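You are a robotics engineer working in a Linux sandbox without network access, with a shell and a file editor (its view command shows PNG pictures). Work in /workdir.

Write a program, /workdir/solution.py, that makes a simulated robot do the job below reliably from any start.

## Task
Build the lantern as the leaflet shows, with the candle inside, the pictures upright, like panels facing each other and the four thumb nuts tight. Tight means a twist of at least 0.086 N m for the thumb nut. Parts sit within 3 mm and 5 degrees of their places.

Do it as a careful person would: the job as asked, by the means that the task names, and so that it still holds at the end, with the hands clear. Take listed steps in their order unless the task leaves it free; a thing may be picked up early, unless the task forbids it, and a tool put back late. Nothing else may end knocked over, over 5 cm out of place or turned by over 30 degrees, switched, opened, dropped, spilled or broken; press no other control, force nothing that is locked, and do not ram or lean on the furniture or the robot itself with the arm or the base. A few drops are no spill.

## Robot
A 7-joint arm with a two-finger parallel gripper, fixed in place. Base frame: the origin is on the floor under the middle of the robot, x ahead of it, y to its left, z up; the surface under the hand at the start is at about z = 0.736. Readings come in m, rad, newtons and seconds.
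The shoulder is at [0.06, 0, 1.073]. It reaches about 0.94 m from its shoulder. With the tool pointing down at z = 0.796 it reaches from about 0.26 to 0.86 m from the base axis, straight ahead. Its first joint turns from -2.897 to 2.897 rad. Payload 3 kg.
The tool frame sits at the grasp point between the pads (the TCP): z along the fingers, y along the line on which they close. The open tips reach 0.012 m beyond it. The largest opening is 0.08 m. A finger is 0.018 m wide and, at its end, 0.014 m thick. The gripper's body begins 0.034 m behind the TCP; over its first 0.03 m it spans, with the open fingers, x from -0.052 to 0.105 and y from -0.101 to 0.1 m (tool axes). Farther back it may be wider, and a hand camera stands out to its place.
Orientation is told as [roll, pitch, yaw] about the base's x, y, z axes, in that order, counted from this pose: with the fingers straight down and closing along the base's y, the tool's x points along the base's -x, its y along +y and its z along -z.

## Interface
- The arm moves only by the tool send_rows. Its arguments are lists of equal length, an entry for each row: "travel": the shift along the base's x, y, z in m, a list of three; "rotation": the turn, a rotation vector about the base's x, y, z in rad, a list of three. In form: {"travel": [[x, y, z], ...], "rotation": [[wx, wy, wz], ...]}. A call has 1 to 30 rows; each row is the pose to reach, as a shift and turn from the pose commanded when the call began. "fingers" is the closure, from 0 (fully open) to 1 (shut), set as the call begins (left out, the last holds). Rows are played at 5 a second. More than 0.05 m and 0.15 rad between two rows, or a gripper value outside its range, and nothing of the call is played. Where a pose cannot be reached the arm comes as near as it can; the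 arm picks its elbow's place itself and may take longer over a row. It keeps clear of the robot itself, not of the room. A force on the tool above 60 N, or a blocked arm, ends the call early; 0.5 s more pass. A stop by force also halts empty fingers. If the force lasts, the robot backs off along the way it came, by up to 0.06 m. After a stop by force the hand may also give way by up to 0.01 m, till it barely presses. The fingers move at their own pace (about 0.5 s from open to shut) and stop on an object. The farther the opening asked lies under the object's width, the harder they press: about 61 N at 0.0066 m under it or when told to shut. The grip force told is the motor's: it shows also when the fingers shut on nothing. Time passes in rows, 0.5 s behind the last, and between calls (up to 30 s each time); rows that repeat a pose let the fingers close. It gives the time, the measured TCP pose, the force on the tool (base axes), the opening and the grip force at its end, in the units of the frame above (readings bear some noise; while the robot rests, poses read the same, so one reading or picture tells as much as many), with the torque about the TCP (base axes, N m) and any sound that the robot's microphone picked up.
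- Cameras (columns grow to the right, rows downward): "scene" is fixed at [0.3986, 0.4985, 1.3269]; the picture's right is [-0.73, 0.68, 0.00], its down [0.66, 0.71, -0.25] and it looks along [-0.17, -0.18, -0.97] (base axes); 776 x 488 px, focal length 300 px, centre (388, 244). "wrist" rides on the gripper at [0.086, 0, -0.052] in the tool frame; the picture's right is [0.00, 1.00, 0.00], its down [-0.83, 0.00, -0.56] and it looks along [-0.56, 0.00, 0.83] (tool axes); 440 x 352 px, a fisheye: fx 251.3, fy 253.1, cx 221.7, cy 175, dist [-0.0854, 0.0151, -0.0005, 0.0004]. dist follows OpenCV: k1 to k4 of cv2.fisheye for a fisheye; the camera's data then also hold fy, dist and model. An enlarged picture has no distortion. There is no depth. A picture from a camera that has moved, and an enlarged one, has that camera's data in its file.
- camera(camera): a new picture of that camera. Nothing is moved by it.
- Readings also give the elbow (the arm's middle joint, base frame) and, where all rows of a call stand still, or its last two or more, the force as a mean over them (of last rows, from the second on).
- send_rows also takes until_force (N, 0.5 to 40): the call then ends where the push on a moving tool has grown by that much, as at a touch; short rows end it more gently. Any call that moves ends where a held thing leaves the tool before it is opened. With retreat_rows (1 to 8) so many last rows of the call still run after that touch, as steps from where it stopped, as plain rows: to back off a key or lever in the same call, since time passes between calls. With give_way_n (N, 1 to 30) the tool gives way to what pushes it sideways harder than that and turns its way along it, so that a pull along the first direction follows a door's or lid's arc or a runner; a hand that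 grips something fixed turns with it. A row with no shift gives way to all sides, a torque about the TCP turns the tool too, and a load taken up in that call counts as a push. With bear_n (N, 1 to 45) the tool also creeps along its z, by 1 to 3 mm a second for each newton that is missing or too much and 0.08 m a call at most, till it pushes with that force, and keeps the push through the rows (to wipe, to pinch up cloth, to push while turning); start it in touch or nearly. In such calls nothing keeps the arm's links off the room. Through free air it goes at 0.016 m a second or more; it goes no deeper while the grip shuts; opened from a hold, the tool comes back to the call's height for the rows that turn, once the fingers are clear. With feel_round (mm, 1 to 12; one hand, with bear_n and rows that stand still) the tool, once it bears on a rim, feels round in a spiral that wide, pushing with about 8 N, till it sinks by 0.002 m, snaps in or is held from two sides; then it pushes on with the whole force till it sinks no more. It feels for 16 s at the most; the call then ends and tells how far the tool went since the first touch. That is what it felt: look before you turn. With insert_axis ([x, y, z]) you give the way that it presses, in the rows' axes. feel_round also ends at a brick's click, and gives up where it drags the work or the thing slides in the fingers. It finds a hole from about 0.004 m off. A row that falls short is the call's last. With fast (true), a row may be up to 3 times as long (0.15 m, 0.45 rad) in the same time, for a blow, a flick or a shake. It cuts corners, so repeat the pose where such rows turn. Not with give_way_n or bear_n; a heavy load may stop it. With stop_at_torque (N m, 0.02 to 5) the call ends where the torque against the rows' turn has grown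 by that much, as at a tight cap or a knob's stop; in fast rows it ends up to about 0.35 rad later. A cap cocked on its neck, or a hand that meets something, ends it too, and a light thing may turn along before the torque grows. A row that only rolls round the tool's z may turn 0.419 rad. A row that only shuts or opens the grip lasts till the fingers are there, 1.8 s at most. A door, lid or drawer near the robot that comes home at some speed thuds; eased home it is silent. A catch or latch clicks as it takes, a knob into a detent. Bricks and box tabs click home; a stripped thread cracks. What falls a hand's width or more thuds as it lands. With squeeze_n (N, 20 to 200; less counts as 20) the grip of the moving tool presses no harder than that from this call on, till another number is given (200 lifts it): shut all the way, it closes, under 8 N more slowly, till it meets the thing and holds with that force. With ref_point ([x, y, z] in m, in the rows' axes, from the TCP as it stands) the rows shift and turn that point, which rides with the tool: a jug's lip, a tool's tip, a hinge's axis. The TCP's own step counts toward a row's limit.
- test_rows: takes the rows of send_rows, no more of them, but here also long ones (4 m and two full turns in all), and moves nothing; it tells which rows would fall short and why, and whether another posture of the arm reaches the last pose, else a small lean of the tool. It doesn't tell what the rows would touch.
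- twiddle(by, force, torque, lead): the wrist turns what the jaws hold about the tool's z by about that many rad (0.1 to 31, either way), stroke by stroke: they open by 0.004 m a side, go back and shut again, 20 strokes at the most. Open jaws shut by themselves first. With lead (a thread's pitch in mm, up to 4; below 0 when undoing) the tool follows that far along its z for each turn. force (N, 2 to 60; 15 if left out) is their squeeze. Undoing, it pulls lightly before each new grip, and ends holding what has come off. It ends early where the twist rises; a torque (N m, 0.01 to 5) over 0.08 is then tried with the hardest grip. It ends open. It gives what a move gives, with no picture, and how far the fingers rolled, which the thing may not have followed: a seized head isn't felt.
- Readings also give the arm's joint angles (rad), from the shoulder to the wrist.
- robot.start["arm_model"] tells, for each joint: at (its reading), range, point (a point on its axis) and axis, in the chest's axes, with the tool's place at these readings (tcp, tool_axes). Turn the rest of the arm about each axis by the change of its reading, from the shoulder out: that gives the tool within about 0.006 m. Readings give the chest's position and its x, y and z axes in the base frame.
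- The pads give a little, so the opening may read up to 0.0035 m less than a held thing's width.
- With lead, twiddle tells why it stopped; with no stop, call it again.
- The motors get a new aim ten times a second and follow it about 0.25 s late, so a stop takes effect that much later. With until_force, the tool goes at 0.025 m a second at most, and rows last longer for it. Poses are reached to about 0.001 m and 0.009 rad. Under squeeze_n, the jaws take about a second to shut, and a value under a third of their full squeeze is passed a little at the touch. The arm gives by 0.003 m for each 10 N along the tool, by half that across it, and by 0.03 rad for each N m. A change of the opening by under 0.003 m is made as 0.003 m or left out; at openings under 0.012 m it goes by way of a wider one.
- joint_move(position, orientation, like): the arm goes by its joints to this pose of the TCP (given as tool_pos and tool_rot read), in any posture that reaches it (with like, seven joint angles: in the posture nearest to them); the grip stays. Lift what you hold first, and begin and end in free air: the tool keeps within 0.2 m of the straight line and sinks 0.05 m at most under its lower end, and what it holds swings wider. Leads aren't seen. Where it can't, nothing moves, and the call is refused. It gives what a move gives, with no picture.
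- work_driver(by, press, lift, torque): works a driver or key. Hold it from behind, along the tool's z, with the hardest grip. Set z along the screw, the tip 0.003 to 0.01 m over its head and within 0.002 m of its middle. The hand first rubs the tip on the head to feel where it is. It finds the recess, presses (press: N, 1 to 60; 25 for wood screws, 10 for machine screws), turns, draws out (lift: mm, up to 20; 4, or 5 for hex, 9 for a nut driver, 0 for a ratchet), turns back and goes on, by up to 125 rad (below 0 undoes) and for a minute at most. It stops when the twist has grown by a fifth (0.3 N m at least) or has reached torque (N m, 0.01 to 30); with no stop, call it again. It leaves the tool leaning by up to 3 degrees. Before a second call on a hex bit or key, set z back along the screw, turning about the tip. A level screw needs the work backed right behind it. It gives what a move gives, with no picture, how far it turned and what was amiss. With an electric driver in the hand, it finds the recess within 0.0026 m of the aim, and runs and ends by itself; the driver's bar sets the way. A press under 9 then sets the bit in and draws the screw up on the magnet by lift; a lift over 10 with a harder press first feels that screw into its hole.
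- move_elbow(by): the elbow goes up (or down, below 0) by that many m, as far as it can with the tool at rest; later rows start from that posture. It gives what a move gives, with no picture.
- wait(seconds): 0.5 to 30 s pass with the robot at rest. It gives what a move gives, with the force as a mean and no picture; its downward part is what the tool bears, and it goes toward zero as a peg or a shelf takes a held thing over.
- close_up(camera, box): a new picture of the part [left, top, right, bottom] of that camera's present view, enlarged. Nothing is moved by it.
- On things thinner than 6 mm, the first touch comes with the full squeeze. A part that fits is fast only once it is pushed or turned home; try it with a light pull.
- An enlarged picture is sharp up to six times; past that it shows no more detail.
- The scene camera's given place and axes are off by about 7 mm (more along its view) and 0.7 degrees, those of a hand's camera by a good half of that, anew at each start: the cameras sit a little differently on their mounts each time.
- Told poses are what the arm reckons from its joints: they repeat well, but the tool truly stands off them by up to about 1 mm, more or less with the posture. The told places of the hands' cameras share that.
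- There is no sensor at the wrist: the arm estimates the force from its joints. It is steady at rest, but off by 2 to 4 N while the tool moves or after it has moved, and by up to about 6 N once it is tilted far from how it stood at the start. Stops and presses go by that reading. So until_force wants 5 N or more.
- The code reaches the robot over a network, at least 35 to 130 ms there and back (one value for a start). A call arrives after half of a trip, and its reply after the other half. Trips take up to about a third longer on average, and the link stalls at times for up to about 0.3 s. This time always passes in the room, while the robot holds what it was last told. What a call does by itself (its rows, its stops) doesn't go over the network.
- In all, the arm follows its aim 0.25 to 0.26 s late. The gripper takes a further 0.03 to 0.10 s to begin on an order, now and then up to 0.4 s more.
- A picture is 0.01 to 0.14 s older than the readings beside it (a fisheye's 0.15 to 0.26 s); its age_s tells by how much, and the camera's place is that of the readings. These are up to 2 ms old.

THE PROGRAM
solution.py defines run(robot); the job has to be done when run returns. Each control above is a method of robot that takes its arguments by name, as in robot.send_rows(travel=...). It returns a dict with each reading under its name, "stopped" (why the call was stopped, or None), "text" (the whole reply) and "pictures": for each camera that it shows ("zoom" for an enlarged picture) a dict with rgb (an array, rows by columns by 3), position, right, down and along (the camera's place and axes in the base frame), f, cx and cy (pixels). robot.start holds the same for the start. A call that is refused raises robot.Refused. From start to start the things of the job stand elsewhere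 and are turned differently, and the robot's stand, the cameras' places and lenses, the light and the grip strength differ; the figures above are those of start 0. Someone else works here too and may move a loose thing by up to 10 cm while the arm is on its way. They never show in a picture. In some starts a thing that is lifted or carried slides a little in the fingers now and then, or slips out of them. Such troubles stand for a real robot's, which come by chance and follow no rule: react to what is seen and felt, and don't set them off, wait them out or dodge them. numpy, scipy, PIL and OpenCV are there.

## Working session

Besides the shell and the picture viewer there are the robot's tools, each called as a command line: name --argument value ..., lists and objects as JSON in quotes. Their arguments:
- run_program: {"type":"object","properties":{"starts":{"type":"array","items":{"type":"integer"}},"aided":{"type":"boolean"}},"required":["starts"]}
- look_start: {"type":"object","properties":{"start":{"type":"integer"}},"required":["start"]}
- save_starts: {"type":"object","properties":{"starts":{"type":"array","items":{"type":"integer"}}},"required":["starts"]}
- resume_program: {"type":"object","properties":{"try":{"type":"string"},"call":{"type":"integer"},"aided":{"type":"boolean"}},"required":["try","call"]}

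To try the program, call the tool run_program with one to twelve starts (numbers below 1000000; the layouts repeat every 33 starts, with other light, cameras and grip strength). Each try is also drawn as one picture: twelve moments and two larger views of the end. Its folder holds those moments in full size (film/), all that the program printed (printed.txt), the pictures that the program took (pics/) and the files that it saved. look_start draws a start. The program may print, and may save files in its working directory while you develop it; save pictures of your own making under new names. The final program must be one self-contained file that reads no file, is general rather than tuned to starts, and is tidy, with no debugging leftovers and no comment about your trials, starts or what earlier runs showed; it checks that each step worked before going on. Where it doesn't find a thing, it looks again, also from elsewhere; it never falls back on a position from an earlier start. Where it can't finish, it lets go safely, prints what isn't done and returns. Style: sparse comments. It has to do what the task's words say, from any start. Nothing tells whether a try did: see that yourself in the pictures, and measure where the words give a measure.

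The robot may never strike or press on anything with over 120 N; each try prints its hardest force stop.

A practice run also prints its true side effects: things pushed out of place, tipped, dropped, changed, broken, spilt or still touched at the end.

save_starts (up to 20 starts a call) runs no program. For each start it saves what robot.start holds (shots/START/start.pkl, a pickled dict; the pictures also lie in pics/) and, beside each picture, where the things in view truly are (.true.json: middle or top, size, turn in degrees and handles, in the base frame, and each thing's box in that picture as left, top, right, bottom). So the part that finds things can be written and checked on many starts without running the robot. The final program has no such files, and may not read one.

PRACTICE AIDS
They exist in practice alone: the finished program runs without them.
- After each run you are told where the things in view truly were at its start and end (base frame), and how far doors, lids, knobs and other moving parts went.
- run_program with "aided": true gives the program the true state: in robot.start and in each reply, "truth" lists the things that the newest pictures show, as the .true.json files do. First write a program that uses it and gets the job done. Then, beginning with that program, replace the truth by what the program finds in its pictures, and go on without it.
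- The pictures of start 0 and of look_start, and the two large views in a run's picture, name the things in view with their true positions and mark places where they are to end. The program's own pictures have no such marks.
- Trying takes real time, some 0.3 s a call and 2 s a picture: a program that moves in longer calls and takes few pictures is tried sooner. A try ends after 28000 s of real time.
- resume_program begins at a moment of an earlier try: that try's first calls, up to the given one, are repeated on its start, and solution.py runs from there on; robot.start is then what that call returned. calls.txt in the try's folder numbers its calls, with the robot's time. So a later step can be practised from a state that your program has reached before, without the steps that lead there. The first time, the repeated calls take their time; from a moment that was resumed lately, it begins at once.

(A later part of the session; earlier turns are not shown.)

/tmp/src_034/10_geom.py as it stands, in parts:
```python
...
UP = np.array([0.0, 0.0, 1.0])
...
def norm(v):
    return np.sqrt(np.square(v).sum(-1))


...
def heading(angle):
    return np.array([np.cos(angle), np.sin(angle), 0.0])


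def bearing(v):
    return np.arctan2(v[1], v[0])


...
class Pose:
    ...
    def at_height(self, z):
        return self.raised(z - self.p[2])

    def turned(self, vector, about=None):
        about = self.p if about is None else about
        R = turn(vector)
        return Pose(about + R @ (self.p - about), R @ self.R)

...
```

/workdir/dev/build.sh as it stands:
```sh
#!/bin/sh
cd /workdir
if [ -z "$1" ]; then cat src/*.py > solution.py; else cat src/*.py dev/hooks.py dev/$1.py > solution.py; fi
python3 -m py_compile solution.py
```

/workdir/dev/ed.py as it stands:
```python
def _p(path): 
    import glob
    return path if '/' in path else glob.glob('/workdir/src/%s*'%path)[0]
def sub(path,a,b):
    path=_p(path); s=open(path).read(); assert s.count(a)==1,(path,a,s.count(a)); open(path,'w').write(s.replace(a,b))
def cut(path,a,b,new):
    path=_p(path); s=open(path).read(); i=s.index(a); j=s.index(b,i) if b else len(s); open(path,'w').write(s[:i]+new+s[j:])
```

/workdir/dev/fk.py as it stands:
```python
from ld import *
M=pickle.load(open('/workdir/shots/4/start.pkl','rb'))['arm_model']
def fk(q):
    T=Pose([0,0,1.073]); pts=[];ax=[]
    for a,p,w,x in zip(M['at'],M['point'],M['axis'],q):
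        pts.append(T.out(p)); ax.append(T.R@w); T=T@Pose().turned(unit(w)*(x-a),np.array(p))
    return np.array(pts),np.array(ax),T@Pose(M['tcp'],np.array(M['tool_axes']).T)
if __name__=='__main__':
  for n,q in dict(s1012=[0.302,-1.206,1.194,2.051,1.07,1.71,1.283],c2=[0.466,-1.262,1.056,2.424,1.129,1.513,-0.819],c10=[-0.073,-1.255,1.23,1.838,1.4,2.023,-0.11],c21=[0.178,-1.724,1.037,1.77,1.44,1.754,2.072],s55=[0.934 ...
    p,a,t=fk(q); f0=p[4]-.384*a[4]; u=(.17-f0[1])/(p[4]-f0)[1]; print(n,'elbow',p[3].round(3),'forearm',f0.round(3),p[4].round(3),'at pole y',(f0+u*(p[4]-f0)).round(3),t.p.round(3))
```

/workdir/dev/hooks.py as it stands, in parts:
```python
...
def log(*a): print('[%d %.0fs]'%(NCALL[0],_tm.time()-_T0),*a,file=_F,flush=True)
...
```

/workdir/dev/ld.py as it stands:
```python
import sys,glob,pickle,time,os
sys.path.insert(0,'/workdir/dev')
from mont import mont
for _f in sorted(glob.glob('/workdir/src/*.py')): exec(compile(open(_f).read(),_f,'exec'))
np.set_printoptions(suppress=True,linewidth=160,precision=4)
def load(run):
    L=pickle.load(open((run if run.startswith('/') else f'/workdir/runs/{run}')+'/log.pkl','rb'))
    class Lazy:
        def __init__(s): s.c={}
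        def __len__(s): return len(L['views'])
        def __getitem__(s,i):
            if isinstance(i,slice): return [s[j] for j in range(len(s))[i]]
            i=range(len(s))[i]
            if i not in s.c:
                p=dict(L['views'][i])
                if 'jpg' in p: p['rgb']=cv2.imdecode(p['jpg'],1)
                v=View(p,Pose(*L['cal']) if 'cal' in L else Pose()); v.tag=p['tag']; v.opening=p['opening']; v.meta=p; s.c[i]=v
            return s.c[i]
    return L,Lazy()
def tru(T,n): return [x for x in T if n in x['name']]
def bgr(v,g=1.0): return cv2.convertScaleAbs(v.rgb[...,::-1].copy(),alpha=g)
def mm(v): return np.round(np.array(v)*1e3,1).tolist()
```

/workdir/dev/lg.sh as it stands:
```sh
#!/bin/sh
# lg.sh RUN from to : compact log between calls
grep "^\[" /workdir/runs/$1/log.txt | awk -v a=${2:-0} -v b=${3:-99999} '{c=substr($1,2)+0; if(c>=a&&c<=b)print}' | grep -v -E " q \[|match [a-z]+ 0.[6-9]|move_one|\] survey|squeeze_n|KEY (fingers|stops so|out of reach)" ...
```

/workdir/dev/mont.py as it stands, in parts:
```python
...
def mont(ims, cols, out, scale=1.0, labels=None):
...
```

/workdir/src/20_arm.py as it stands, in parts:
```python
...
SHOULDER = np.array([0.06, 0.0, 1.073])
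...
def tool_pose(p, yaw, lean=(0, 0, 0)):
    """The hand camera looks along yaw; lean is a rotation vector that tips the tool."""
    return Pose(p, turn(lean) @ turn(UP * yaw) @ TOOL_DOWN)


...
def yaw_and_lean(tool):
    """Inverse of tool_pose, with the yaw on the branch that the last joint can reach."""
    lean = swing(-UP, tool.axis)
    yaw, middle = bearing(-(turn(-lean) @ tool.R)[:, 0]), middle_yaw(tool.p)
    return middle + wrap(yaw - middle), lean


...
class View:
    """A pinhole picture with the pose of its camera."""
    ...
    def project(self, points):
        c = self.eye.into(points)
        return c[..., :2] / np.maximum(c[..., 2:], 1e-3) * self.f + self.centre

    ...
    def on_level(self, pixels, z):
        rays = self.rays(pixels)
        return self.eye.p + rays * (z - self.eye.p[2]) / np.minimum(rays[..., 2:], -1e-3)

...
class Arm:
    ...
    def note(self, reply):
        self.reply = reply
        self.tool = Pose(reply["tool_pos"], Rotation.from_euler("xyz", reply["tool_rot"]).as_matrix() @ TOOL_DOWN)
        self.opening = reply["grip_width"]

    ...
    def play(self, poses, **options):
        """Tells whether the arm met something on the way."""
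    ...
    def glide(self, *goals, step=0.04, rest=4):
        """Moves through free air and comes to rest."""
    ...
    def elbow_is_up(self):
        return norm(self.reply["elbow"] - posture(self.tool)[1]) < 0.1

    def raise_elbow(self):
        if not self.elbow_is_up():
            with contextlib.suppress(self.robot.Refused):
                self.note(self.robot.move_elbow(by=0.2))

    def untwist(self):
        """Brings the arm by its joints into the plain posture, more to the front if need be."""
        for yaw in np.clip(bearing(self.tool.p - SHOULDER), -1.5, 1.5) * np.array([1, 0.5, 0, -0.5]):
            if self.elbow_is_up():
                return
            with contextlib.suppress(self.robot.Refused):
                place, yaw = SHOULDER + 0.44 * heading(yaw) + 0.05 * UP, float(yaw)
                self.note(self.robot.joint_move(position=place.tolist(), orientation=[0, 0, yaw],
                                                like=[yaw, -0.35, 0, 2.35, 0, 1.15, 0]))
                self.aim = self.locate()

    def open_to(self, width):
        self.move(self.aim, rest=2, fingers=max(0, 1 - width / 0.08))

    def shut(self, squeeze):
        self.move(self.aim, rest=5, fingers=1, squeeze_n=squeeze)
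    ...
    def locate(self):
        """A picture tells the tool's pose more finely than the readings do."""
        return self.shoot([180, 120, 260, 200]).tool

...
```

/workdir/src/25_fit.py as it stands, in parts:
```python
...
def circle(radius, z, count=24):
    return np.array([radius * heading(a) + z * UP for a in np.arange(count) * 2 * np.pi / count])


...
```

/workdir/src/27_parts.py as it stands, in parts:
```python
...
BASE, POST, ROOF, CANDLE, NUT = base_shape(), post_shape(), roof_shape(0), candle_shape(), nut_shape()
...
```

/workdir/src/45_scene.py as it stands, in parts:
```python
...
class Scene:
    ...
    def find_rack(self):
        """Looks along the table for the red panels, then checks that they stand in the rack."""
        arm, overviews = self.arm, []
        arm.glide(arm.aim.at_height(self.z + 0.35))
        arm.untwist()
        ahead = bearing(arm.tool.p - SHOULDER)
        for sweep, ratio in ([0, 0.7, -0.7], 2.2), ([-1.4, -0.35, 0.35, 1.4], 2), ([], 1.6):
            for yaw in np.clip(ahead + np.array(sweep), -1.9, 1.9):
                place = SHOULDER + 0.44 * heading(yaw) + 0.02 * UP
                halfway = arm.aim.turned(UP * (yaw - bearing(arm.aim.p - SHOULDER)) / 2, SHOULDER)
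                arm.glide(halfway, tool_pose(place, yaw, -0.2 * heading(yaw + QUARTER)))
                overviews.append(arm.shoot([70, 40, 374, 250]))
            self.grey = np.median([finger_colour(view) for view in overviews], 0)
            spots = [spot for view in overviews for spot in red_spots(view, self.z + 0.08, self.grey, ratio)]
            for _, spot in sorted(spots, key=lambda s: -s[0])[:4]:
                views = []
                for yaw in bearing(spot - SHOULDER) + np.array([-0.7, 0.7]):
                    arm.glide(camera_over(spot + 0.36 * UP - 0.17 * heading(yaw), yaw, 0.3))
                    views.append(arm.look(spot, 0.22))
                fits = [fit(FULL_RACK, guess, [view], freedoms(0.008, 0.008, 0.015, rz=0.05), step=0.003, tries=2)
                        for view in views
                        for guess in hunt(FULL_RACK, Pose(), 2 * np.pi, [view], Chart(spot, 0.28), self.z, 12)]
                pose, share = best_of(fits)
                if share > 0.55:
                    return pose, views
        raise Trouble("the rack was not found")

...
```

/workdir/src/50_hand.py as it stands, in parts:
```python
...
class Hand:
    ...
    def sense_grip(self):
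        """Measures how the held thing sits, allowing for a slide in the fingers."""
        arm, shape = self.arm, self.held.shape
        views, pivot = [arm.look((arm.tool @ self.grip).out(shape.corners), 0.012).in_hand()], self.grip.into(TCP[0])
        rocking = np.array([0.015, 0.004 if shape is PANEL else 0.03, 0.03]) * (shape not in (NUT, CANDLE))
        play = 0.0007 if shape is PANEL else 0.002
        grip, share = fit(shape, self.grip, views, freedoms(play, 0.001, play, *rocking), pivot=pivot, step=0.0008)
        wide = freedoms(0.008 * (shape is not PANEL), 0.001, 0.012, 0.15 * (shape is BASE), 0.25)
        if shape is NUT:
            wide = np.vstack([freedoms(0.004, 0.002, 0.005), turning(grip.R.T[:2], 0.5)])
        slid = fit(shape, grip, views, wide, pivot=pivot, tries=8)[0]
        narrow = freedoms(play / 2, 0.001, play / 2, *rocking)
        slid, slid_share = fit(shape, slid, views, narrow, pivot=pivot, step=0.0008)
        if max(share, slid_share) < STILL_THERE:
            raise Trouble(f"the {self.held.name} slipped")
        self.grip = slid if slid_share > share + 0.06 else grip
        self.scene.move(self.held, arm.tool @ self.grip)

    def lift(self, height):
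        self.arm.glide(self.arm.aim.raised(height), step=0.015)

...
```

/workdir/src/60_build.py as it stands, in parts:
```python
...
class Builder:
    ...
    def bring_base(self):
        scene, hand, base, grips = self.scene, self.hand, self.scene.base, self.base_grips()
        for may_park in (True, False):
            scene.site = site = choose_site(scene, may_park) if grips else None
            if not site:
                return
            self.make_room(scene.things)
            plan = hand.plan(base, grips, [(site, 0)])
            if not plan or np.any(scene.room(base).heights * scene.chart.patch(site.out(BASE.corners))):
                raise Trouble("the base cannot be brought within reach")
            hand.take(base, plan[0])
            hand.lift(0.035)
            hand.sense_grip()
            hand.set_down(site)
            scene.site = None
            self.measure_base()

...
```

```bash
cd /workdir && PYTHONPATH=dev python3 - <<'E'
from ed import *
sub('60','hand.lift(0.035)','hand.lift(0.025)')
sub('50','0.15 * (shape is BASE)','0.2 * (shape is BASE)')
E
head -12 runs/037_start55/calls.txt; python3 - <<'E'
import pickle,re
L=pickle.load(open('/workdir/runs/037_start55/log.pkl','rb'))
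g=lambda t,k:(re.search(k+r': (.*)',t) or [0,''])[1]
for n,t in L['texts']:
    if n<=26: print(n,g(t,'tool_pos'),g(t,'tool_rot'),g(t,'joint angles'),g(t,'elbow'),g(t,'arm can')[:80])
E
cat > dev/e9.py <<'E'
def main(robot):
    arm=Arm(robot); log(robot.start['joint angles'])
    def jm(p,yaw,like=None):
        try: r=robot.joint_move(position=[float(x) for x in p],orientation=[0,0,float(yaw)],**({'like':like} if like else {})); arm.note(r); print('OK',np.round(p,2),r['joint angles'],r['stopped']); return True
        except robot.Refused as e: print('REF',np.round(p,2),e)
    for y in (1.5,0.):
        if jm(SHOULDER+.44*heading(y)+.05*UP,y,[y,-.35,0,2.35,0,1.15,0]): return
    jm(SHOULDER+.44*heading(1.)+.3*UP,1.)
E
dev/build.sh e9
```

```text
1 1.8 s send_rows
2 9.1 s send_rows
3 9.2 s close_up
4 11.0 s send_rows
5 11.0 s close_up
6 11.8 s send_rows
7 11.9 s close_up
8 13.3 s send_rows
9 13.3 s close_up
10 14.2 s send_rows
11 14.2 s close_up
12 15.0 s send_rows
1 [-0.1707, 0.373, 1.0855] [0.0, 0.002, 0.002] [0.955, -0.698, 1.009, 2.358, 0.607, 1.265, 1.63] [-0.0951, -0.0983, 1.3429] 
6 [-0.0822, 0.4161, 1.0925] [0.002, -0.203, 1.895] [0.506, -1.201, 1.054, 2.433, 1.093, 1.456, -0.796] [-0.2199, -0.073, 1.225] 
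8 [-0.0822, 0.4161, 1.0925] [0.004, -0.203, 1.895] [0.506, -1.201, 1.054, 2.433, 1.093, 1.456, -0.796] [-0.2199, -0.073, 1.225] 
10 [-0.0822, 0.4161, 1.0925] [0.004, -0.203, 1.895] [0.506, -1.201, 1.054, 2.433, 1.093, 1.456, -0.796] [-0.2199, -0.073, 1.225] row 1 (row 1: the arm would meet the robot's body; short by 0.018 m and 0.035 ra
12 [-0.0683, 0.4176, 1.0929] [0.002, -0.201, 1.866] [0.351, -1.414, 1.04, 2.421, 1.216, 1.658, -0.869] [-0.2512, -0.0379, 1.1638] row 2 (row 2: the arm would meet the robot's body; short by 0.021 m and 0.052 ra
14 [-0.0683, 0.4176, 1.0928] [0.002, -0.201, 1.866] [0.351, -1.414, 1.04, 2.421, 1.216, 1.656, -0.869] [-0.2512, -0.0379, 1.1638] row 1 (row 1: the arm would meet the robot's body; short by 0.006 m and 0.052 ra
16 [-0.0683, 0.4176, 1.0928] [0.002, -0.201, 1.866] [0.351, -1.414, 1.04, 2.421, 1.216, 1.656, -0.869] [-0.2512, -0.0379, 1.1638] row 1 (row 1: the arm would meet the robot's body; short by 0.006 m and 0.035 ra
18 [-0.0683, 0.4176, 1.0928] [0.002, -0.201, 1.866] [0.351, -1.414, 1.04, 2.421, 1.216, 1.656, -0.869] [-0.2512, -0.0379, 1.1638] row 1 (row 1: the arm would meet the robot's body; short by 0.004 m and 0.035 ra
20 [-0.0683, 0.4176, 1.0928] [0.002, -0.201, 1.866] [0.351, -1.414, 1.04, 2.421, 1.216, 1.656, -0.869] [-0.2512, -0.0379, 1.1638] row 1 (row 1: the arm would meet the robot's body; short by 0.014 m and 0.035 ra
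22 [-0.0683, 0.4175, 1.0885] [0.002, -0.201, 1.866] [0.354, -1.415, 1.049, 2.428, 1.223, 1.651, -0.871] [-0.2519, -0.0389, 1.162] 
24 [-0.0674, 0.4173, 1.0885] [0.002, -0.201, 1.866] [0.354, -1.415, 1.049, 2.429, 1.222, 1.649, -0.873] [-0.252, -0.0389, 1.1631] row 1 (row 1: the arm would meet the robot's body; short by 0.013 m and 0.017 ra
25 [-0.2574, 0.4005, 1.0981] [0.054, -0.388, -0.128] [0.387, -1.422, 1.197, 1.862, 0.902, 1.859, 1.592] [-0.2538, -0.0448, 1.1489] 
```

run_program --starts '[55]' --aided true

```text
start 55: the program ran to its end; ended at 0 s after 3 calls; force stops 0; side effects: none; picture: runs/038_start55/film.png
truly, at the start (base frame, m): lantern base middle [0.285, 0.495, 0.826], turned -37.0 degrees; battery candle middle [0.29, 0.318, 0.778], turned -98.0 degrees; lantern roof middle [0.07, 0.498, 0.767], turned -122.0 degrees; grooved post middle [0.068, 0.638, 0.815], turned -30.0 degrees; red lantern panel middle [0.156, 0.586, 0.813], turned -30.0 degrees; grooved post middle [0.09, 0.677, 0.815], turned -30.0 degrees; cream lantern panel middle [0.179, 0.625, 0.813], turned -30.0 degrees; grooved post middle [0.112, 0.716, 0.815], turned -30.0 degrees; red lantern panel middle [0.201, 0.664, 0.813], turned -30.0 degrees; grooved post middle [0.134, 0.756, 0.815], turned -30.0 degrees; cream lantern panel middle [0.223, 0.703, 0.813], turned -30.0 degrees; thumb nut middle [0.149, 0.427, 0.754], turned 58.0 degrees; thumb nut middle [0.361, 0.609, 0.754], turned -23.0 degrees; thumb nut middle [0.162, 0.352, 0.754], turned 89.0 degrees; thumb nut middle [0.359, 0.383, 0.754], turned 130.0 degrees; clay teapot middle [-0.133, 0.564, 0.768], turned -34.0 degrees
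truly, at the end (base frame, m): lantern base middle [0.285, 0.495, 0.826], turned -37.0 degrees; battery candle middle [0.29, 0.318, 0.778], turned -98.0 degrees; lantern roof middle [0.07, 0.498, 0.767], turned -122.0 degrees; grooved post middle [0.068, 0.638, 0.815], turned -30.0 degrees; red lantern panel middle [0.156, 0.586, 0.813], turned -30.0 degrees; grooved post middle [0.09, 0.677, 0.815], turned -30.0 degrees; cream lantern panel middle [0.179, 0.625, 0.813], turned -30.0 degrees; grooved post middle [0.112, 0.716, 0.815], turned -30.0 degrees; red lantern panel middle [0.201, 0.664, 0.813], turned -30.0 degrees; grooved post middle [0.134, 0.756, 0.815], turned -30.0 degrees; cream lantern panel middle [0.223, 0.703, 0.813], turned -30.0 degrees; thumb nut middle [0.149, 0.427, 0.754], turned 58.0 degrees; thumb nut middle [0.361, 0.609, 0.754], turned -23.0 degrees; thumb nut middle [0.162, 0.352, 0.754], turned 89.0 degrees; thumb nut middle [0.359, 0.383, 0.754], turned 130.0 degrees; clay teapot middle [-0.133, 0.564, 0.768], turned -34.0 degrees
REF [0.09 0.44 1.12] it found no way there; nothing moved
REF [0.5  0.   1.12] it found no way there; nothing moved
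REF [0.3  0.37 1.37] it found no way there; nothing moved
```

```bash
cd /workdir/dev && cat > t33.py <<'E'
from fk import *
obs={1012:(345,125),55:(712-582,165),154:(115,547-366),220:(871-582,474-366),7:(318,925-732)}
for s,px in obs.items():
    v=View(pickle.load(open(f'/workdir/shots/{s}/start.pkl','rb'))['pictures']['scene']); print(s,v.on_level(np.array(px)/.75,.745))
ims=[];lab=[]
for s in 1012,55,220,11:
    d=pickle.load(open(f'/workdir/shots/{s}/start.pkl','rb')); v=View(d['pictures']['scene']); im=bgr(v,1.5)
    for z in np.arange(.75,1.7,.05):
        for P,c in ((-.17,.17),(0,0,255)),((.06,0),(0,255,0)):
            u=tuple(int(x) for x in v.project([P[0],P[1],z])); cv2.circle(im,u,2,c,-1)
    ims.append(im); lab.append(str(s))
mont(ims,2,'/workdir/v/a.png',1,lab)
E
python3 t33.py
```

```text
1012 [-0.1838  0.1641  0.745 ]
55 [-0.1799  0.19    0.745 ]
154 [-0.1369  0.1821  0.745 ]
220 [-0.1418  0.1796  0.745 ]
7 [-0.1696  0.1636  0.745 ]
```

View /workdir/v/a.png

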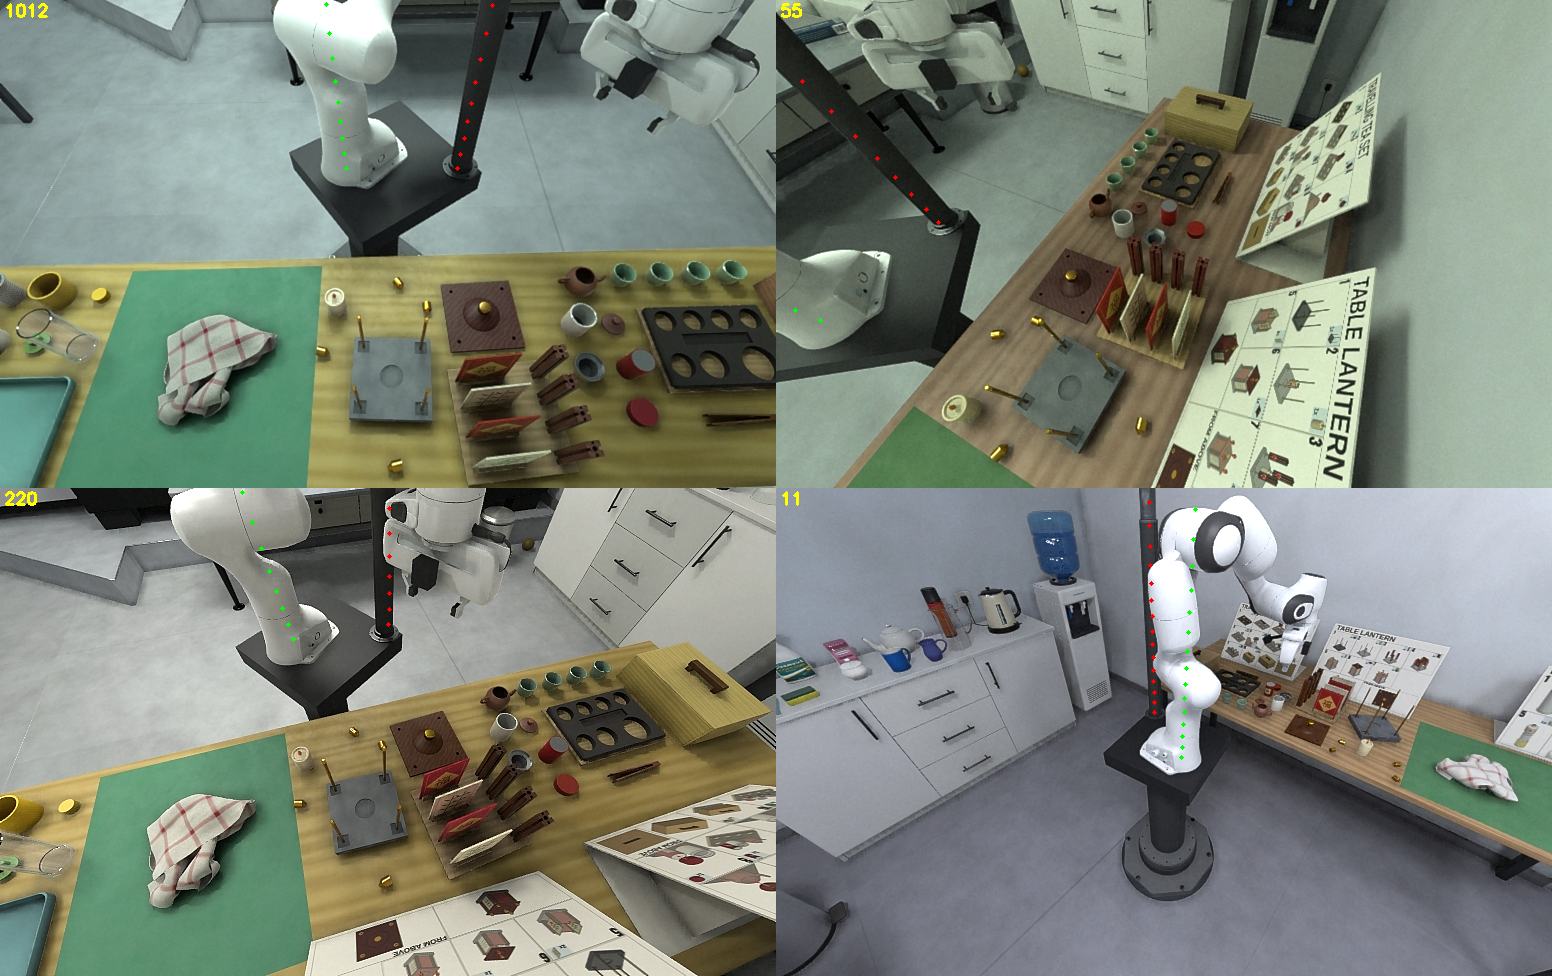

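```bash
cd /workdir && PYTHONPATH=dev python3 - <<'E'
from ed import *
cut('20','    def untwist','    def open_to','''    def untwist(self):
        """Takes up the plain posture; a forearm that is caught behind the stand's pole goes round the back first."""
        for _ in range(9):
            yaw = bearing(self.tool.p - SHOULDER)
            if self.elbow_is_up() and abs(yaw) < 1.7:
                return
            yaw = float(np.clip(yaw, -1.5, 1.5))
            try:
                self.note(self.robot.joint_move(position=(SHOULDER + 0.44 * heading(yaw) + 0.05 * UP).tolist(),
                                                orientation=[0, 0, yaw], like=[yaw, -0.35, 0, 2.35, 0, 1.15, 0]))
            except self.robot.Refused:
                self.play([self.aim.turned(UP * 0.07 * k, SHOULDER) for k in range(1, 11)])
            self.aim = self.locate()

''')
sub('45','''        arm.glide(arm.aim.at_height(self.z + 0.35))
        arm.untwist()
        ahead = bearing(arm.tool.p - SHOULDER)
''','''        ahead = bearing(arm.tool.p - SHOULDER)
        arm.glide(arm.aim.at_height(self.z + 0.37))
        arm.untwist()
''')
E
cat > dev/e9.py <<'E'
def main(robot):
    arm=Arm(robot); n=Arm.note
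    def note(s,r): n(s,r); print('%.2f'%bearing(s.tool.p-SHOULDER),r['joint angles'],r['elbow'],r['stopped'],[r[k][:60] for k in r if 'reach' in k])
    Arm.note=note; arm.glide(arm.aim.at_height(1.106)); arm.untwist()
E
dev/build.sh e9
```

```text
(no output)
```

run_program --starts '[55]' --aided true

```text
start 55: the program ran to its end; ended at 17 s after 28 calls; force stops 0; side effects: none; picture: runs/039_start55/film.png
truly, at the start (base frame, m): lantern base middle [0.285, 0.495, 0.826], turned -37.0 degrees; battery candle middle [0.29, 0.318, 0.778], turned -98.0 degrees; lantern roof middle [0.07, 0.498, 0.767], turned -122.0 degrees; grooved post middle [0.068, 0.638, 0.815], turned -30.0 degrees; red lantern panel middle [0.156, 0.586, 0.813], turned -30.0 degrees; grooved post middle [0.09, 0.677, 0.815], turned -30.0 degrees; cream lantern panel middle [0.179, 0.625, 0.813], turned -30.0 degrees; grooved post middle [0.112, 0.716, 0.815], turned -30.0 degrees; red lantern panel middle [0.201, 0.664, 0.813], turned -30.0 degrees; grooved post middle [0.134, 0.756, 0.815], turned -30.0 degrees; cream lantern panel middle [0.223, 0.703, 0.813], turned -30.0 degrees; thumb nut middle [0.149, 0.427, 0.754], turned 58.0 degrees; thumb nut middle [0.361, 0.609, 0.754], turned -23.0 degrees; thumb nut middle [0.162, 0.352, 0.754], turned 89.0 degrees; thumb nut middle [0.359, 0.383, 0.754], turned 130.0 degrees; clay teapot middle [-0.133, 0.564, 0.768], turned -34.0 degrees
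truly, at the end (base frame, m): lantern base middle [0.285, 0.495, 0.826], turned -37.0 degrees; battery candle middle [0.29, 0.318, 0.778], turned -98.0 degrees; lantern roof middle [0.07, 0.498, 0.767], turned -122.0 degrees; grooved post middle [0.068, 0.638, 0.815], turned -30.0 degrees; red lantern panel middle [0.156, 0.586, 0.813], turned -30.0 degrees; grooved post middle [0.09, 0.677, 0.815], turned -30.0 degrees; cream lantern panel middle [0.179, 0.625, 0.813], turned -30.0 degrees; grooved post middle [0.112, 0.716, 0.815], turned -30.0 degrees; red lantern panel middle [0.201, 0.664, 0.813], turned -30.0 degrees; grooved post middle [0.134, 0.756, 0.815], turned -30.0 degrees; cream lantern panel middle [0.223, 0.703, 0.813], turned -30.0 degrees; thumb nut middle [0.149, 0.427, 0.754], turned 58.0 degrees; thumb nut middle [0.361, 0.609, 0.754], turned -23.0 degrees; thumb nut middle [0.162, 0.352, 0.754], turned 89.0 degrees; thumb nut middle [0.359, 0.383, 0.754], turned 130.0 degrees
2.12 [0.958, -0.707, 0.976, 2.32, 0.59, 1.316, 1.635] [-0.0941, -0.1003, 1.3429] None []
2.83 [1.506, -0.876, 1.049, 2.302, 0.737, 1.426, 1.52] [-0.0252, -0.211, 1.3071] None []
-2.76 [2.087, -1.044, 1.075, 2.283, 0.862, 1.552, 1.412] [0.1219, -0.256, 1.2659] None []
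-2.06 [2.697, -1.192, 1.072, 2.271, 0.965, 1.67, 1.337] [0.2808, -0.1859, 1.2262] None []
-1.54 [2.857, -1.724, 0.916, 2.215, 1.276, 2.183, 1.119] [0.3491, -0.153, 1.0742] None ['row 8 (row 8: joint 1, 2 at its end (1 is at the shoulder); ']
-1.53 [2.861, -1.721, 0.915, 2.211, 1.276, 2.185, 1.119] [0.3491, -0.1521, 1.075] None ['row 1 (row 1: joint 1, 2 at its end (1 is at the shoulder); ']
-1.53 [2.861, -1.717, 0.915, 2.201, 1.271, 2.19, 1.117] [0.3489, -0.151, 1.0771] None ['row 1 (row 1: joint 1, 2 at its end (1 is at the shoulder); ']
-1.52 [2.864, -1.714, 0.915, 2.197, 1.272, 2.194, 1.117] [0.3499, -0.15, 1.0781] None ['row 1 (row 1: joint 1, 2 at its end (1 is at the shoulder); ']
-1.51 [2.859, -1.724, 0.904, 2.194, 1.281, 2.21, 1.112] [0.3489, -0.152, 1.075] None ['row 1 (row 1: joint 1, 2 at its end (1 is at the shoulder); ']
-1.51 [2.859, -1.719, 0.906, 2.182, 1.274, 2.217, 1.108] [0.3489, -0.152, 1.0768] None ['row 1 (row 1: joint 1, 2 at its end (1 is at the shoulder); ']
```

```bash
cd /workdir && PYTHONPATH=dev python3 - <<'E'
from ed import *
cut('20','    def untwist','    def open_to','''    def untwist(self):
        """Takes up the plain posture; a forearm that is caught behind the stand's pole folds up to pass it."""
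        ahead = bearing(self.tool.p - SHOULDER)
        if self.elbow_is_up() and ahead < 1.7:
            return
        yaw = min(float(ahead), 1.4)
        try:
            self.note(self.robot.joint_move(position=(SHOULDER + 0.44 * heading(yaw) + 0.05 * UP).tolist(),
                                            orientation=[0, 0, yaw], like=[yaw, -0.35, 0, 2.35, 0, 1.15, 0]))
        except self.robot.Refused:
            offset = self.tool.p - SHOULDER
            way = [(ahead, norm(offset[:2]), offset[2], yaw_and_lean(self.tool)[0] - ahead),
                   (3.3, 0.46, 0.1, 0), (3.3, 0.1, 0.42, 0), (yaw, 0.1, 0.42, 0), (yaw, 0.44, 0.05, 0)]
            self.play([tool_pose(SHOULDER + radius * heading(angle) + z * UP, angle + roll)
                       for a, b in zip(way, way[1:]) for angle, radius, z, roll in np.linspace(a, b, 36)])
        self.aim = self.locate()
        self.raise_elbow()

''')
E
dev/build.sh e9
```

```text
(no output)
```

run_program --starts '[55,1012,154]' --aided true

```text
start 55: the program ran to its end; ended at 34 s after 8 calls; force stops 0; side effects: none; picture: runs/040_start55/film.png
truly, at the start (base frame, m): lantern base middle [0.285, 0.495, 0.826], turned -37.0 degrees; battery candle middle [0.29, 0.318, 0.778], turned -98.0 degrees; lantern roof middle [0.07, 0.498, 0.767], turned -122.0 degrees; grooved post middle [0.068, 0.638, 0.815], turned -30.0 degrees; red lantern panel middle [0.156, 0.586, 0.813], turned -30.0 degrees; grooved post middle [0.09, 0.677, 0.815], turned -30.0 degrees; cream lantern panel middle [0.179, 0.625, 0.813], turned -30.0 degrees; grooved post middle [0.112, 0.716, 0.815], turned -30.0 degrees; red lantern panel middle [0.201, 0.664, 0.813], turned -30.0 degrees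; grooved post middle [0.134, 0.756, 0.815], turned -30.0 degrees; cream lantern panel middle [0.223, 0.703, 0.813], turned -30.0 degrees; thumb nut middle [0.149, 0.427, 0.754], turned 58.0 degrees; thumb nut middle [0.361, 0.609, 0.754], turned -23.0 degrees; thumb nut middle [0.162, 0.352, 0.754], turned 89.0 degrees; thumb nut middle [0.359, 0.383, 0.754], turned 130.0 degrees; clay teapot middle [-0.133, 0.564, 0.768], turned -34.0 degrees
truly, at the end (base frame, m): lantern base middle [0.285, 0.495, 0.826], turned -37.0 degrees; battery candle middle [0.29, 0.318, 0.778], turned -98.0 degrees; lantern roof middle [0.07, 0.498, 0.767], turned -122.0 degrees; grooved post middle [0.068, 0.638, 0.815], turned -30.0 degrees; red lantern panel middle [0.156, 0.586, 0.813], turned -30.0 degrees; grooved post middle [0.09, 0.677, 0.815], turned -30.0 degrees; cream lantern panel middle [0.179, 0.625, 0.813], turned -30.0 degrees; grooved post middle [0.112, 0.716, 0.815], turned -30.0 degrees; red lantern panel middle [0.201, 0.664, 0.813], turned -30.0 degrees; grooved post middle [0.134, 0.756, 0.815], turned -30.0 degrees; cream lantern panel middle [0.223, 0.703, 0.813], turned -30.0 degrees; thumb nut middle [0.149, 0.427, 0.754], turned 58.0 degrees; thumb nut middle [0.361, 0.609, 0.754], turned -23.0 degrees; thumb nut middle [0.162, 0.352, 0.754], turned 89.0 degrees; thumb nut middle [0.359, 0.383, 0.754], turned 130.0 degrees; parts rack middle [0.16, 0.663, 0.761], turned -30.0 degrees
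2.12 [0.958, -0.707, 0.976, 2.32, 0.59, 1.316, 1.635] [-0.0941, -0.1003, 1.3429] None []
3.10 [1.951, -0.616, 0.925, 2.161, 0.485, 1.403, -0.045] [0.0508, -0.156, 1.3601] None []
-2.98 [2.358, -0.944, 0.321, 1.916, 0.311, 2.121, -0.581] [0.1909, -0.1669, 1.3221] None []
2.38 [2.053, -0.81, 0.051, 1.496, 0.066, 2.454, -0.239] [0.136, -0.154, 1.351] None []
1.40 [1.707, -0.883, -0.113, 1.979, -0.096, 2.044, 0.192] [0.095, -0.1891, 1.337] None []
1.40 [1.726, -0.377, -0.291, 2.314, -0.113, 1.196, 0.096] [0.09, -0.0391, 1.3961] None []

start 1012: the program ran to its end; ended at 34 s after 8 calls; force stops 0; side effects: none; picture: runs/040_start1012/film.png
truly, at the start (base frame, m): lantern base middle [0.285, 0.495, 0.826], turned -37.0 degrees; battery candle middle [0.29, 0.318, 0.778], turned -98.0 degrees; lantern roof middle [0.07, 0.498, 0.767], turned -122.0 degrees; grooved post middle [0.068, 0.638, 0.815], turned -30.0 degrees; red lantern panel middle [0.156, 0.586, 0.813], turned -30.0 degrees; grooved post middle [0.09, 0.677, 0.815], turned -30.0 degrees; cream lantern panel middle [0.179, 0.625, 0.813], turned -30.0 degrees; grooved post middle [0.112, 0.716, 0.815], turned -30.0 degrees; red lantern panel middle [0.201, 0.664, 0.813], turned -30.0 degrees; grooved post middle [0.134, 0.756, 0.815], turned -30.0 degrees; cream lantern panel middle [0.223, 0.703, 0.813], turned -30.0 degrees; thumb nut middle [0.149, 0.427, 0.754], turned 58.0 degrees; thumb nut middle [0.361, 0.609, 0.754], turned -23.0 degrees; thumb nut middle [0.162, 0.352, 0.754], turned 89.0 degrees; thumb nut middle [0.359, 0.383, 0.754], turned 130.0 degrees; clay teapot middle [-0.133, 0.564, 0.768], turned -34.0 degrees
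truly, at the end (base frame, m): lantern base middle [0.285, 0.495, 0.826], turned -37.0 degrees; battery candle middle [0.29, 0.318, 0.778], turned -98.0 degrees; lantern roof middle [0.07, 0.498, 0.767], turned -122.0 degrees; grooved post middle [0.068, 0.638, 0.815], turned -30.0 degrees; red lantern panel middle [0.156, 0.586, 0.813], turned -30.0 degrees; grooved post middle [0.09, 0.677, 0.815], turned -30.0 degrees; cream lantern panel middle [0.179, 0.625, 0.813], turned -30.0 degrees; grooved post middle [0.112, 0.716, 0.815], turned -30.0 degrees; red lantern panel middle [0.201, 0.664, 0.813], turned -30.0 degrees; grooved post middle [0.134, 0.756, 0.815], turned -30.0 degrees; cream lantern panel middle [0.223, 0.703, 0.813], turned -30.0 degrees; thumb nut middle [0.149, 0.427, 0.754], turned 58.0 degrees; thumb nut middle [0.361, 0.609, 0.754], turned -23.0 degrees; thumb nut middle [0.162, 0.352, 0.754], turned 89.0 degrees; thumb nut middle [0.359, 0.383, 0.754], turned 130.0 degrees; parts rack middle [0.16, 0.663, 0.761], turned -30.0 degrees
2.05 [0.3, -1.199, 1.187, 2.042, 1.061, 1.717, 1.286] [-0.233, -0.0108, 1.2168] None []
3.08 [1.456, -1.117, 1.052, 2.068, 0.913, 1.749, -0.393] [-0.042, -0.2559, 1.2489] None []
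-2.98 [1.927, -1.075, 0.386, 1.885, 0.44, 2.25, -0.895] [0.1151, -0.237, 1.2901] None []
2.37 [1.604, -0.834, 0.113, 1.484, 0.145, 2.482, -0.583] [0.057, -0.1791, 1.3458] None []
1.40 [1.229, -0.873, 0.063, 1.981, 0.054, 2.035, -0.105] [-0.0082, -0.177, 1.3391] None []
1.40 [1.494, -0.361, -0.087, 2.314, -0.031, 1.19, 0.028] [0.0638, -0.0348, 1.3982] None []

start 154: the program ran to its end; ended at 5 s after 3 calls; force stops 0; side effects: none; picture: runs/040_start154/film.png
truly, at the start (base frame, m): lantern base middle [0.285, 0.495, 0.826], turned -37.0 degrees; battery candle middle [0.29, 0.318, 0.778], turned -98.0 degrees; lantern roof middle [0.07, 0.498, 0.767], turned -122.0 degrees; grooved post middle [0.068, 0.638, 0.815], turned -30.0 degrees; red lantern panel middle [0.156, 0.586, 0.813], turned -30.0 degrees; grooved post middle [0.09, 0.677, 0.815], turned -30.0 degrees; cream lantern panel middle [0.179, 0.625, 0.813], turned -30.0 degrees; grooved post middle [0.112, 0.716, 0.815], turned -30.0 degrees; red lantern panel middle [0.201, 0.664, 0.813], turned -30.0 degrees; grooved post middle [0.134, 0.756, 0.815], turned -30.0 degrees; cream lantern panel middle [0.223, 0.703, 0.813], turned -30.0 degrees; thumb nut middle [0.149, 0.427, 0.754], turned 58.0 degrees; thumb nut middle [0.361, 0.609, 0.754], turned -23.0 degrees; thumb nut middle [0.162, 0.352, 0.754], turned 89.0 degrees; thumb nut middle [0.359, 0.383, 0.754], turned 130.0 degrees; clay teapot middle [-0.133, 0.564, 0.768], turned -34.0 degrees
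truly, at the end (base frame, m): lantern base middle [0.285, 0.495, 0.826], turned -37.0 degrees; battery candle middle [0.29, 0.318, 0.778], turned -98.0 degrees; lantern roof middle [0.07, 0.498, 0.767], turned -122.0 degrees; grooved post middle [0.068, 0.638, 0.815], turned -30.0 degrees; red lantern panel middle [0.156, 0.586, 0.813], turned -30.0 degrees; grooved post middle [0.09, 0.677, 0.815], turned -30.0 degrees; cream lantern panel middle [0.179, 0.625, 0.813], turned -30.0 degrees; grooved post middle [0.112, 0.716, 0.815], turned -30.0 degrees; red lantern panel middle [0.201, 0.664, 0.813], turned -30.0 degrees; grooved post middle [0.134, 0.756, 0.815], turned -30.0 degrees; cream lantern panel middle [0.223, 0.703, 0.813], turned -30.0 degrees; thumb nut middle [0.149, 0.427, 0.754], turned 58.0 degrees; thumb nut middle [0.361, 0.609, 0.754], turned -23.0 degrees; thumb nut middle [0.162, 0.352, 0.754], turned 89.0 degrees; thumb nut middle [0.359, 0.383, 0.754], turned 130.0 degrees; parts rack middle [0.16, 0.663, 0.761], turned -30.0 degrees
1.78 [0.698, -0.354, 0.984, 2.178, 0.318, 1.183, 1.529] [-0.035, 0.0101, 1.3849] None []
1.40 [1.388, -0.365, 0.012, 2.321, 0.003, 1.183, -0.003] [0.052, -0.0351, 1.3978] None []
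```

```bash
cd /workdir && W=175 dev/lg.sh 035_start1024 735 790 | grep -E "twiddle|fit|TROU|GAP|match l" ; echo; W=175 dev/lg.sh 035_start1030 480 875 | grep -E "force.: 60|LANTERN|TROU|match l|screw_on|retighten" | sed -E "s/ F \[.*//; s/'by': 0.2 'force': 60 //; s/ 'lead': 1.0//"
```

```text
[738] GAP 0.4
[739] twiddle {'by': 7.262 'force': 20 'torque': 0.08 'lead': 1.0} stop:  rose to the torque asked for F [-0.3 -1.6 1.9] w 0.0277 
[741] fit#166 centre_on NUT 0.81 [-1.7 -1.3 -3.7] [0 0 0]
[743] GAP -0.2
[744] twiddle {'by': 0.2 'force': 60 'torque': 0.17 'lead': 1.0} stop:  rose to the torque asked for F [-1.0 -2.1 0.3] w 0.0274 
[746] fit#167 measure_base LANTERN 0.42 [-1.4 0.2 1.6] [0 0 -1.2]
[746] fit#168 measure_base LANTERN 0.42 [0 -0.4 -0] [0 0 -5.7]
[746] TROUBLE screw_on the base is not where it was
[777] fit#169 centre_on NUT 0.77 [0.3 -0.2 -3.4] [0 0 0]
[779] GAP 0.1
[780] twiddle {'by': 5.322 'force': 20 'torque': 0.08 'lead': 1.0} stop:  rose to the torque asked for F [-1.5 -1.7 1.2] w 0.0281 
[782] fit#170 centre_on NUT 0.73 [0.1 0 -3.8] [0 0 0]
[786] GAP -0.3
[787] twiddle {'by': 0.2 'force': 60 'torque': 0.17 'lead': 1.0} stop:  rose to the torque asked for F [-2.9 -1.6 0.3] w 0.0264 
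[789] fit#171 measure_base LANTERN 0.50 [-0.3 -0.2 -0.5] [0 0 -1.9]
[789] fit#172 measure_base LANTERN 0.51 [-0.3 -0.3 -0.5] [0 0 -1.7]

[504] twiddle {'torque': 0.17} stop: 
[506] fit#101 measure_base LANTERN 0.67 [0.3 -0.4 -0] [0 0 -8.2]
[507] twiddle {'torque': 0.16} stop: 
[509] fit#102 measure_base LANTERN 0.65 [0.5 -0.2 -0] [0 0 -123.4]
[510] twiddle {'torque': 0.11} stop: 
[512] fit#103 measure_base LANTERN 0.45 [0.8 -0.3 -2.2] [0 0 -211.1]
[512] fit#104 measure_base LANTERN 0.66 [0.6 0 -0.1] [0 0 -214.1]
[513] twiddle {'torque': 0.11} stop:  rose to the torque asked for
[515] fit#105 measure_base LANTERN 0.67 [0.1 0.4 0.1] [0 0 -13.5]
[516] screw_on
[550] fit#114 measure_base LANTERN 0.77 [-0.6 0.4 0.2] [0 0 -0.9]
[581] twiddle {'torque': 0.17} stop: 
[583] fit#120 measure_base LANTERN 0.52 [-0.1 0.7 -0.4] [0 0 -96.4]
[583] fit#121 measure_base LANTERN 0.55 [-0.3 0.5 -0.2] [0 0 -95.8]
[584] twiddle {'torque': 0.11} stop:  rose to the torque asked for
[586] fit#122 measure_base LANTERN 0.51 [0.2 0.3 -0.3] [0 0 -41.6]
[586] fit#123 measure_base LANTERN 0.53 [0.1 0.1 -0] [0 0 -41.6]
[587] screw_on
[587] TROUBLE screw_on there is no way to take a nut
[619] fit#124 take LANTERN 0.72 [0.1 -0.1 0] [0 0 -0.6]
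[627] fit#125 sense_grip LANTERN 0.68 [0 -0.4 -0.1] [-0.1 -0.6 0.4]
[627] fit#127 sense_grip LANTERN 0.68 [0 -0.1 -0] [-1.3 0 -0.2]
[629] fit#128 sense_grip LANTERN 0.69 [0 -0.2 -0.1] [-2.0 -1.4 -0.3]
[629] fit#130 sense_grip LANTERN 0.69 [0 -0.1 -0] [-1.0 0 -0.3]
[637] fit#131 measure_base LANTERN 0.69 [0.1 1.3 0.1] [0 0 3.5]
[637] screw_on
[672] fit#140 measure_base LANTERN 0.72 [0.3 0 -0.2] [0 0 -0.5]
[709] twiddle {'torque': 0.17} stop:  rose to the torque asked for
[711] fit#146 measure_base LANTERN 0.64 [-0.2 0.5 0] [0 0 -55.1]
[712] retighten nut
[718] twiddle {'torque': 0.17} stop: 
[720] fit#148 measure_base LANTERN 0.60 [-0.1 1.1 0.3] [0 0 -133.2]
[721] twiddle {'torque': 0.11} stop:  rose to the torque asked for
[723] fit#149 measure_base LANTERN 0.62 [0.2 -0.3 -0.2] [0 0 -132.4]
[724] retighten nut
[732] twiddle {'torque': 0.17} stop:  rose to the torque asked for
[734] fit#151 measure_base LANTERN 0.72 [-1.0 0 -0] [0 0 -30.3]
[735] retighten nut
[741] twiddle {'torque': 0.17} stop: 
[743] fit#153 measure_base LANTERN 0.33 [-1.9 3.8 -0.2] [0 0 -124.7]
[743] fit#154 measure_base LANTERN 0.35 [-2.0 3.9 -0.2] [0 0 -124.0]
[743] TROUBLE retighten the base is not where it was
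[771] match lantern 0.21 [-6.8 6.2 0]
[771] retighten nut
[779] twiddle {'torque': 0.17} stop: 
[781] fit#156 measure_base LANTERN 0.43 [0.2 1.1 -1.2] [0 0 -180.6]
[781] fit#157 measure_base LANTERN 0.45 [0.2 1.1 -1.3] [0 0 -180.8]
[781] TROUBLE retighten the base is not where it was
[809] match lantern 0.20 [-5.8 6.1 0]
[809] retighten nut
[815] twiddle {'torque': 0.17} stop:  rose to the torque asked for
[817] fit#159 measure_base LANTERN 0.42 [0.3 1.5 -1.6] [0 0 -208.4]
[817] fit#160 measure_base LANTERN 0.43 [0.8 1.3 -1.8] [0 0 -217.6]
[817] TROUBLE retighten the base is not where it was
[845] match lantern 0.20 [-5.9 6.0 0]
[845] retighten nut
[853] twiddle {'torque': 0.17} stop:  rose to the torque asked for
[855] fit#162 measure_base LANTERN 0.68 [-0.6 1.0 0.2] [0 0 -64.3]
[856] retighten nut
[862] twiddle {'torque': 0.17} stop: 
[864] fit#164 measure_base LANTERN 0.62 [-0.1 0.9 -0.4] [0 0 -121.1]
[865] twiddle {'torque': 0.11} stop: 
[867] fit#165 measure_base LANTERN 0.59 [0 0.1 0.2] [0 0 -187.8]
[868] twiddle {'torque': 0.11} stop:  rose to the torque asked for
[870] fit#166 measure_base LANTERN 0.63 [0.2 -0.8 0.2] [0 0 -74.8]
```

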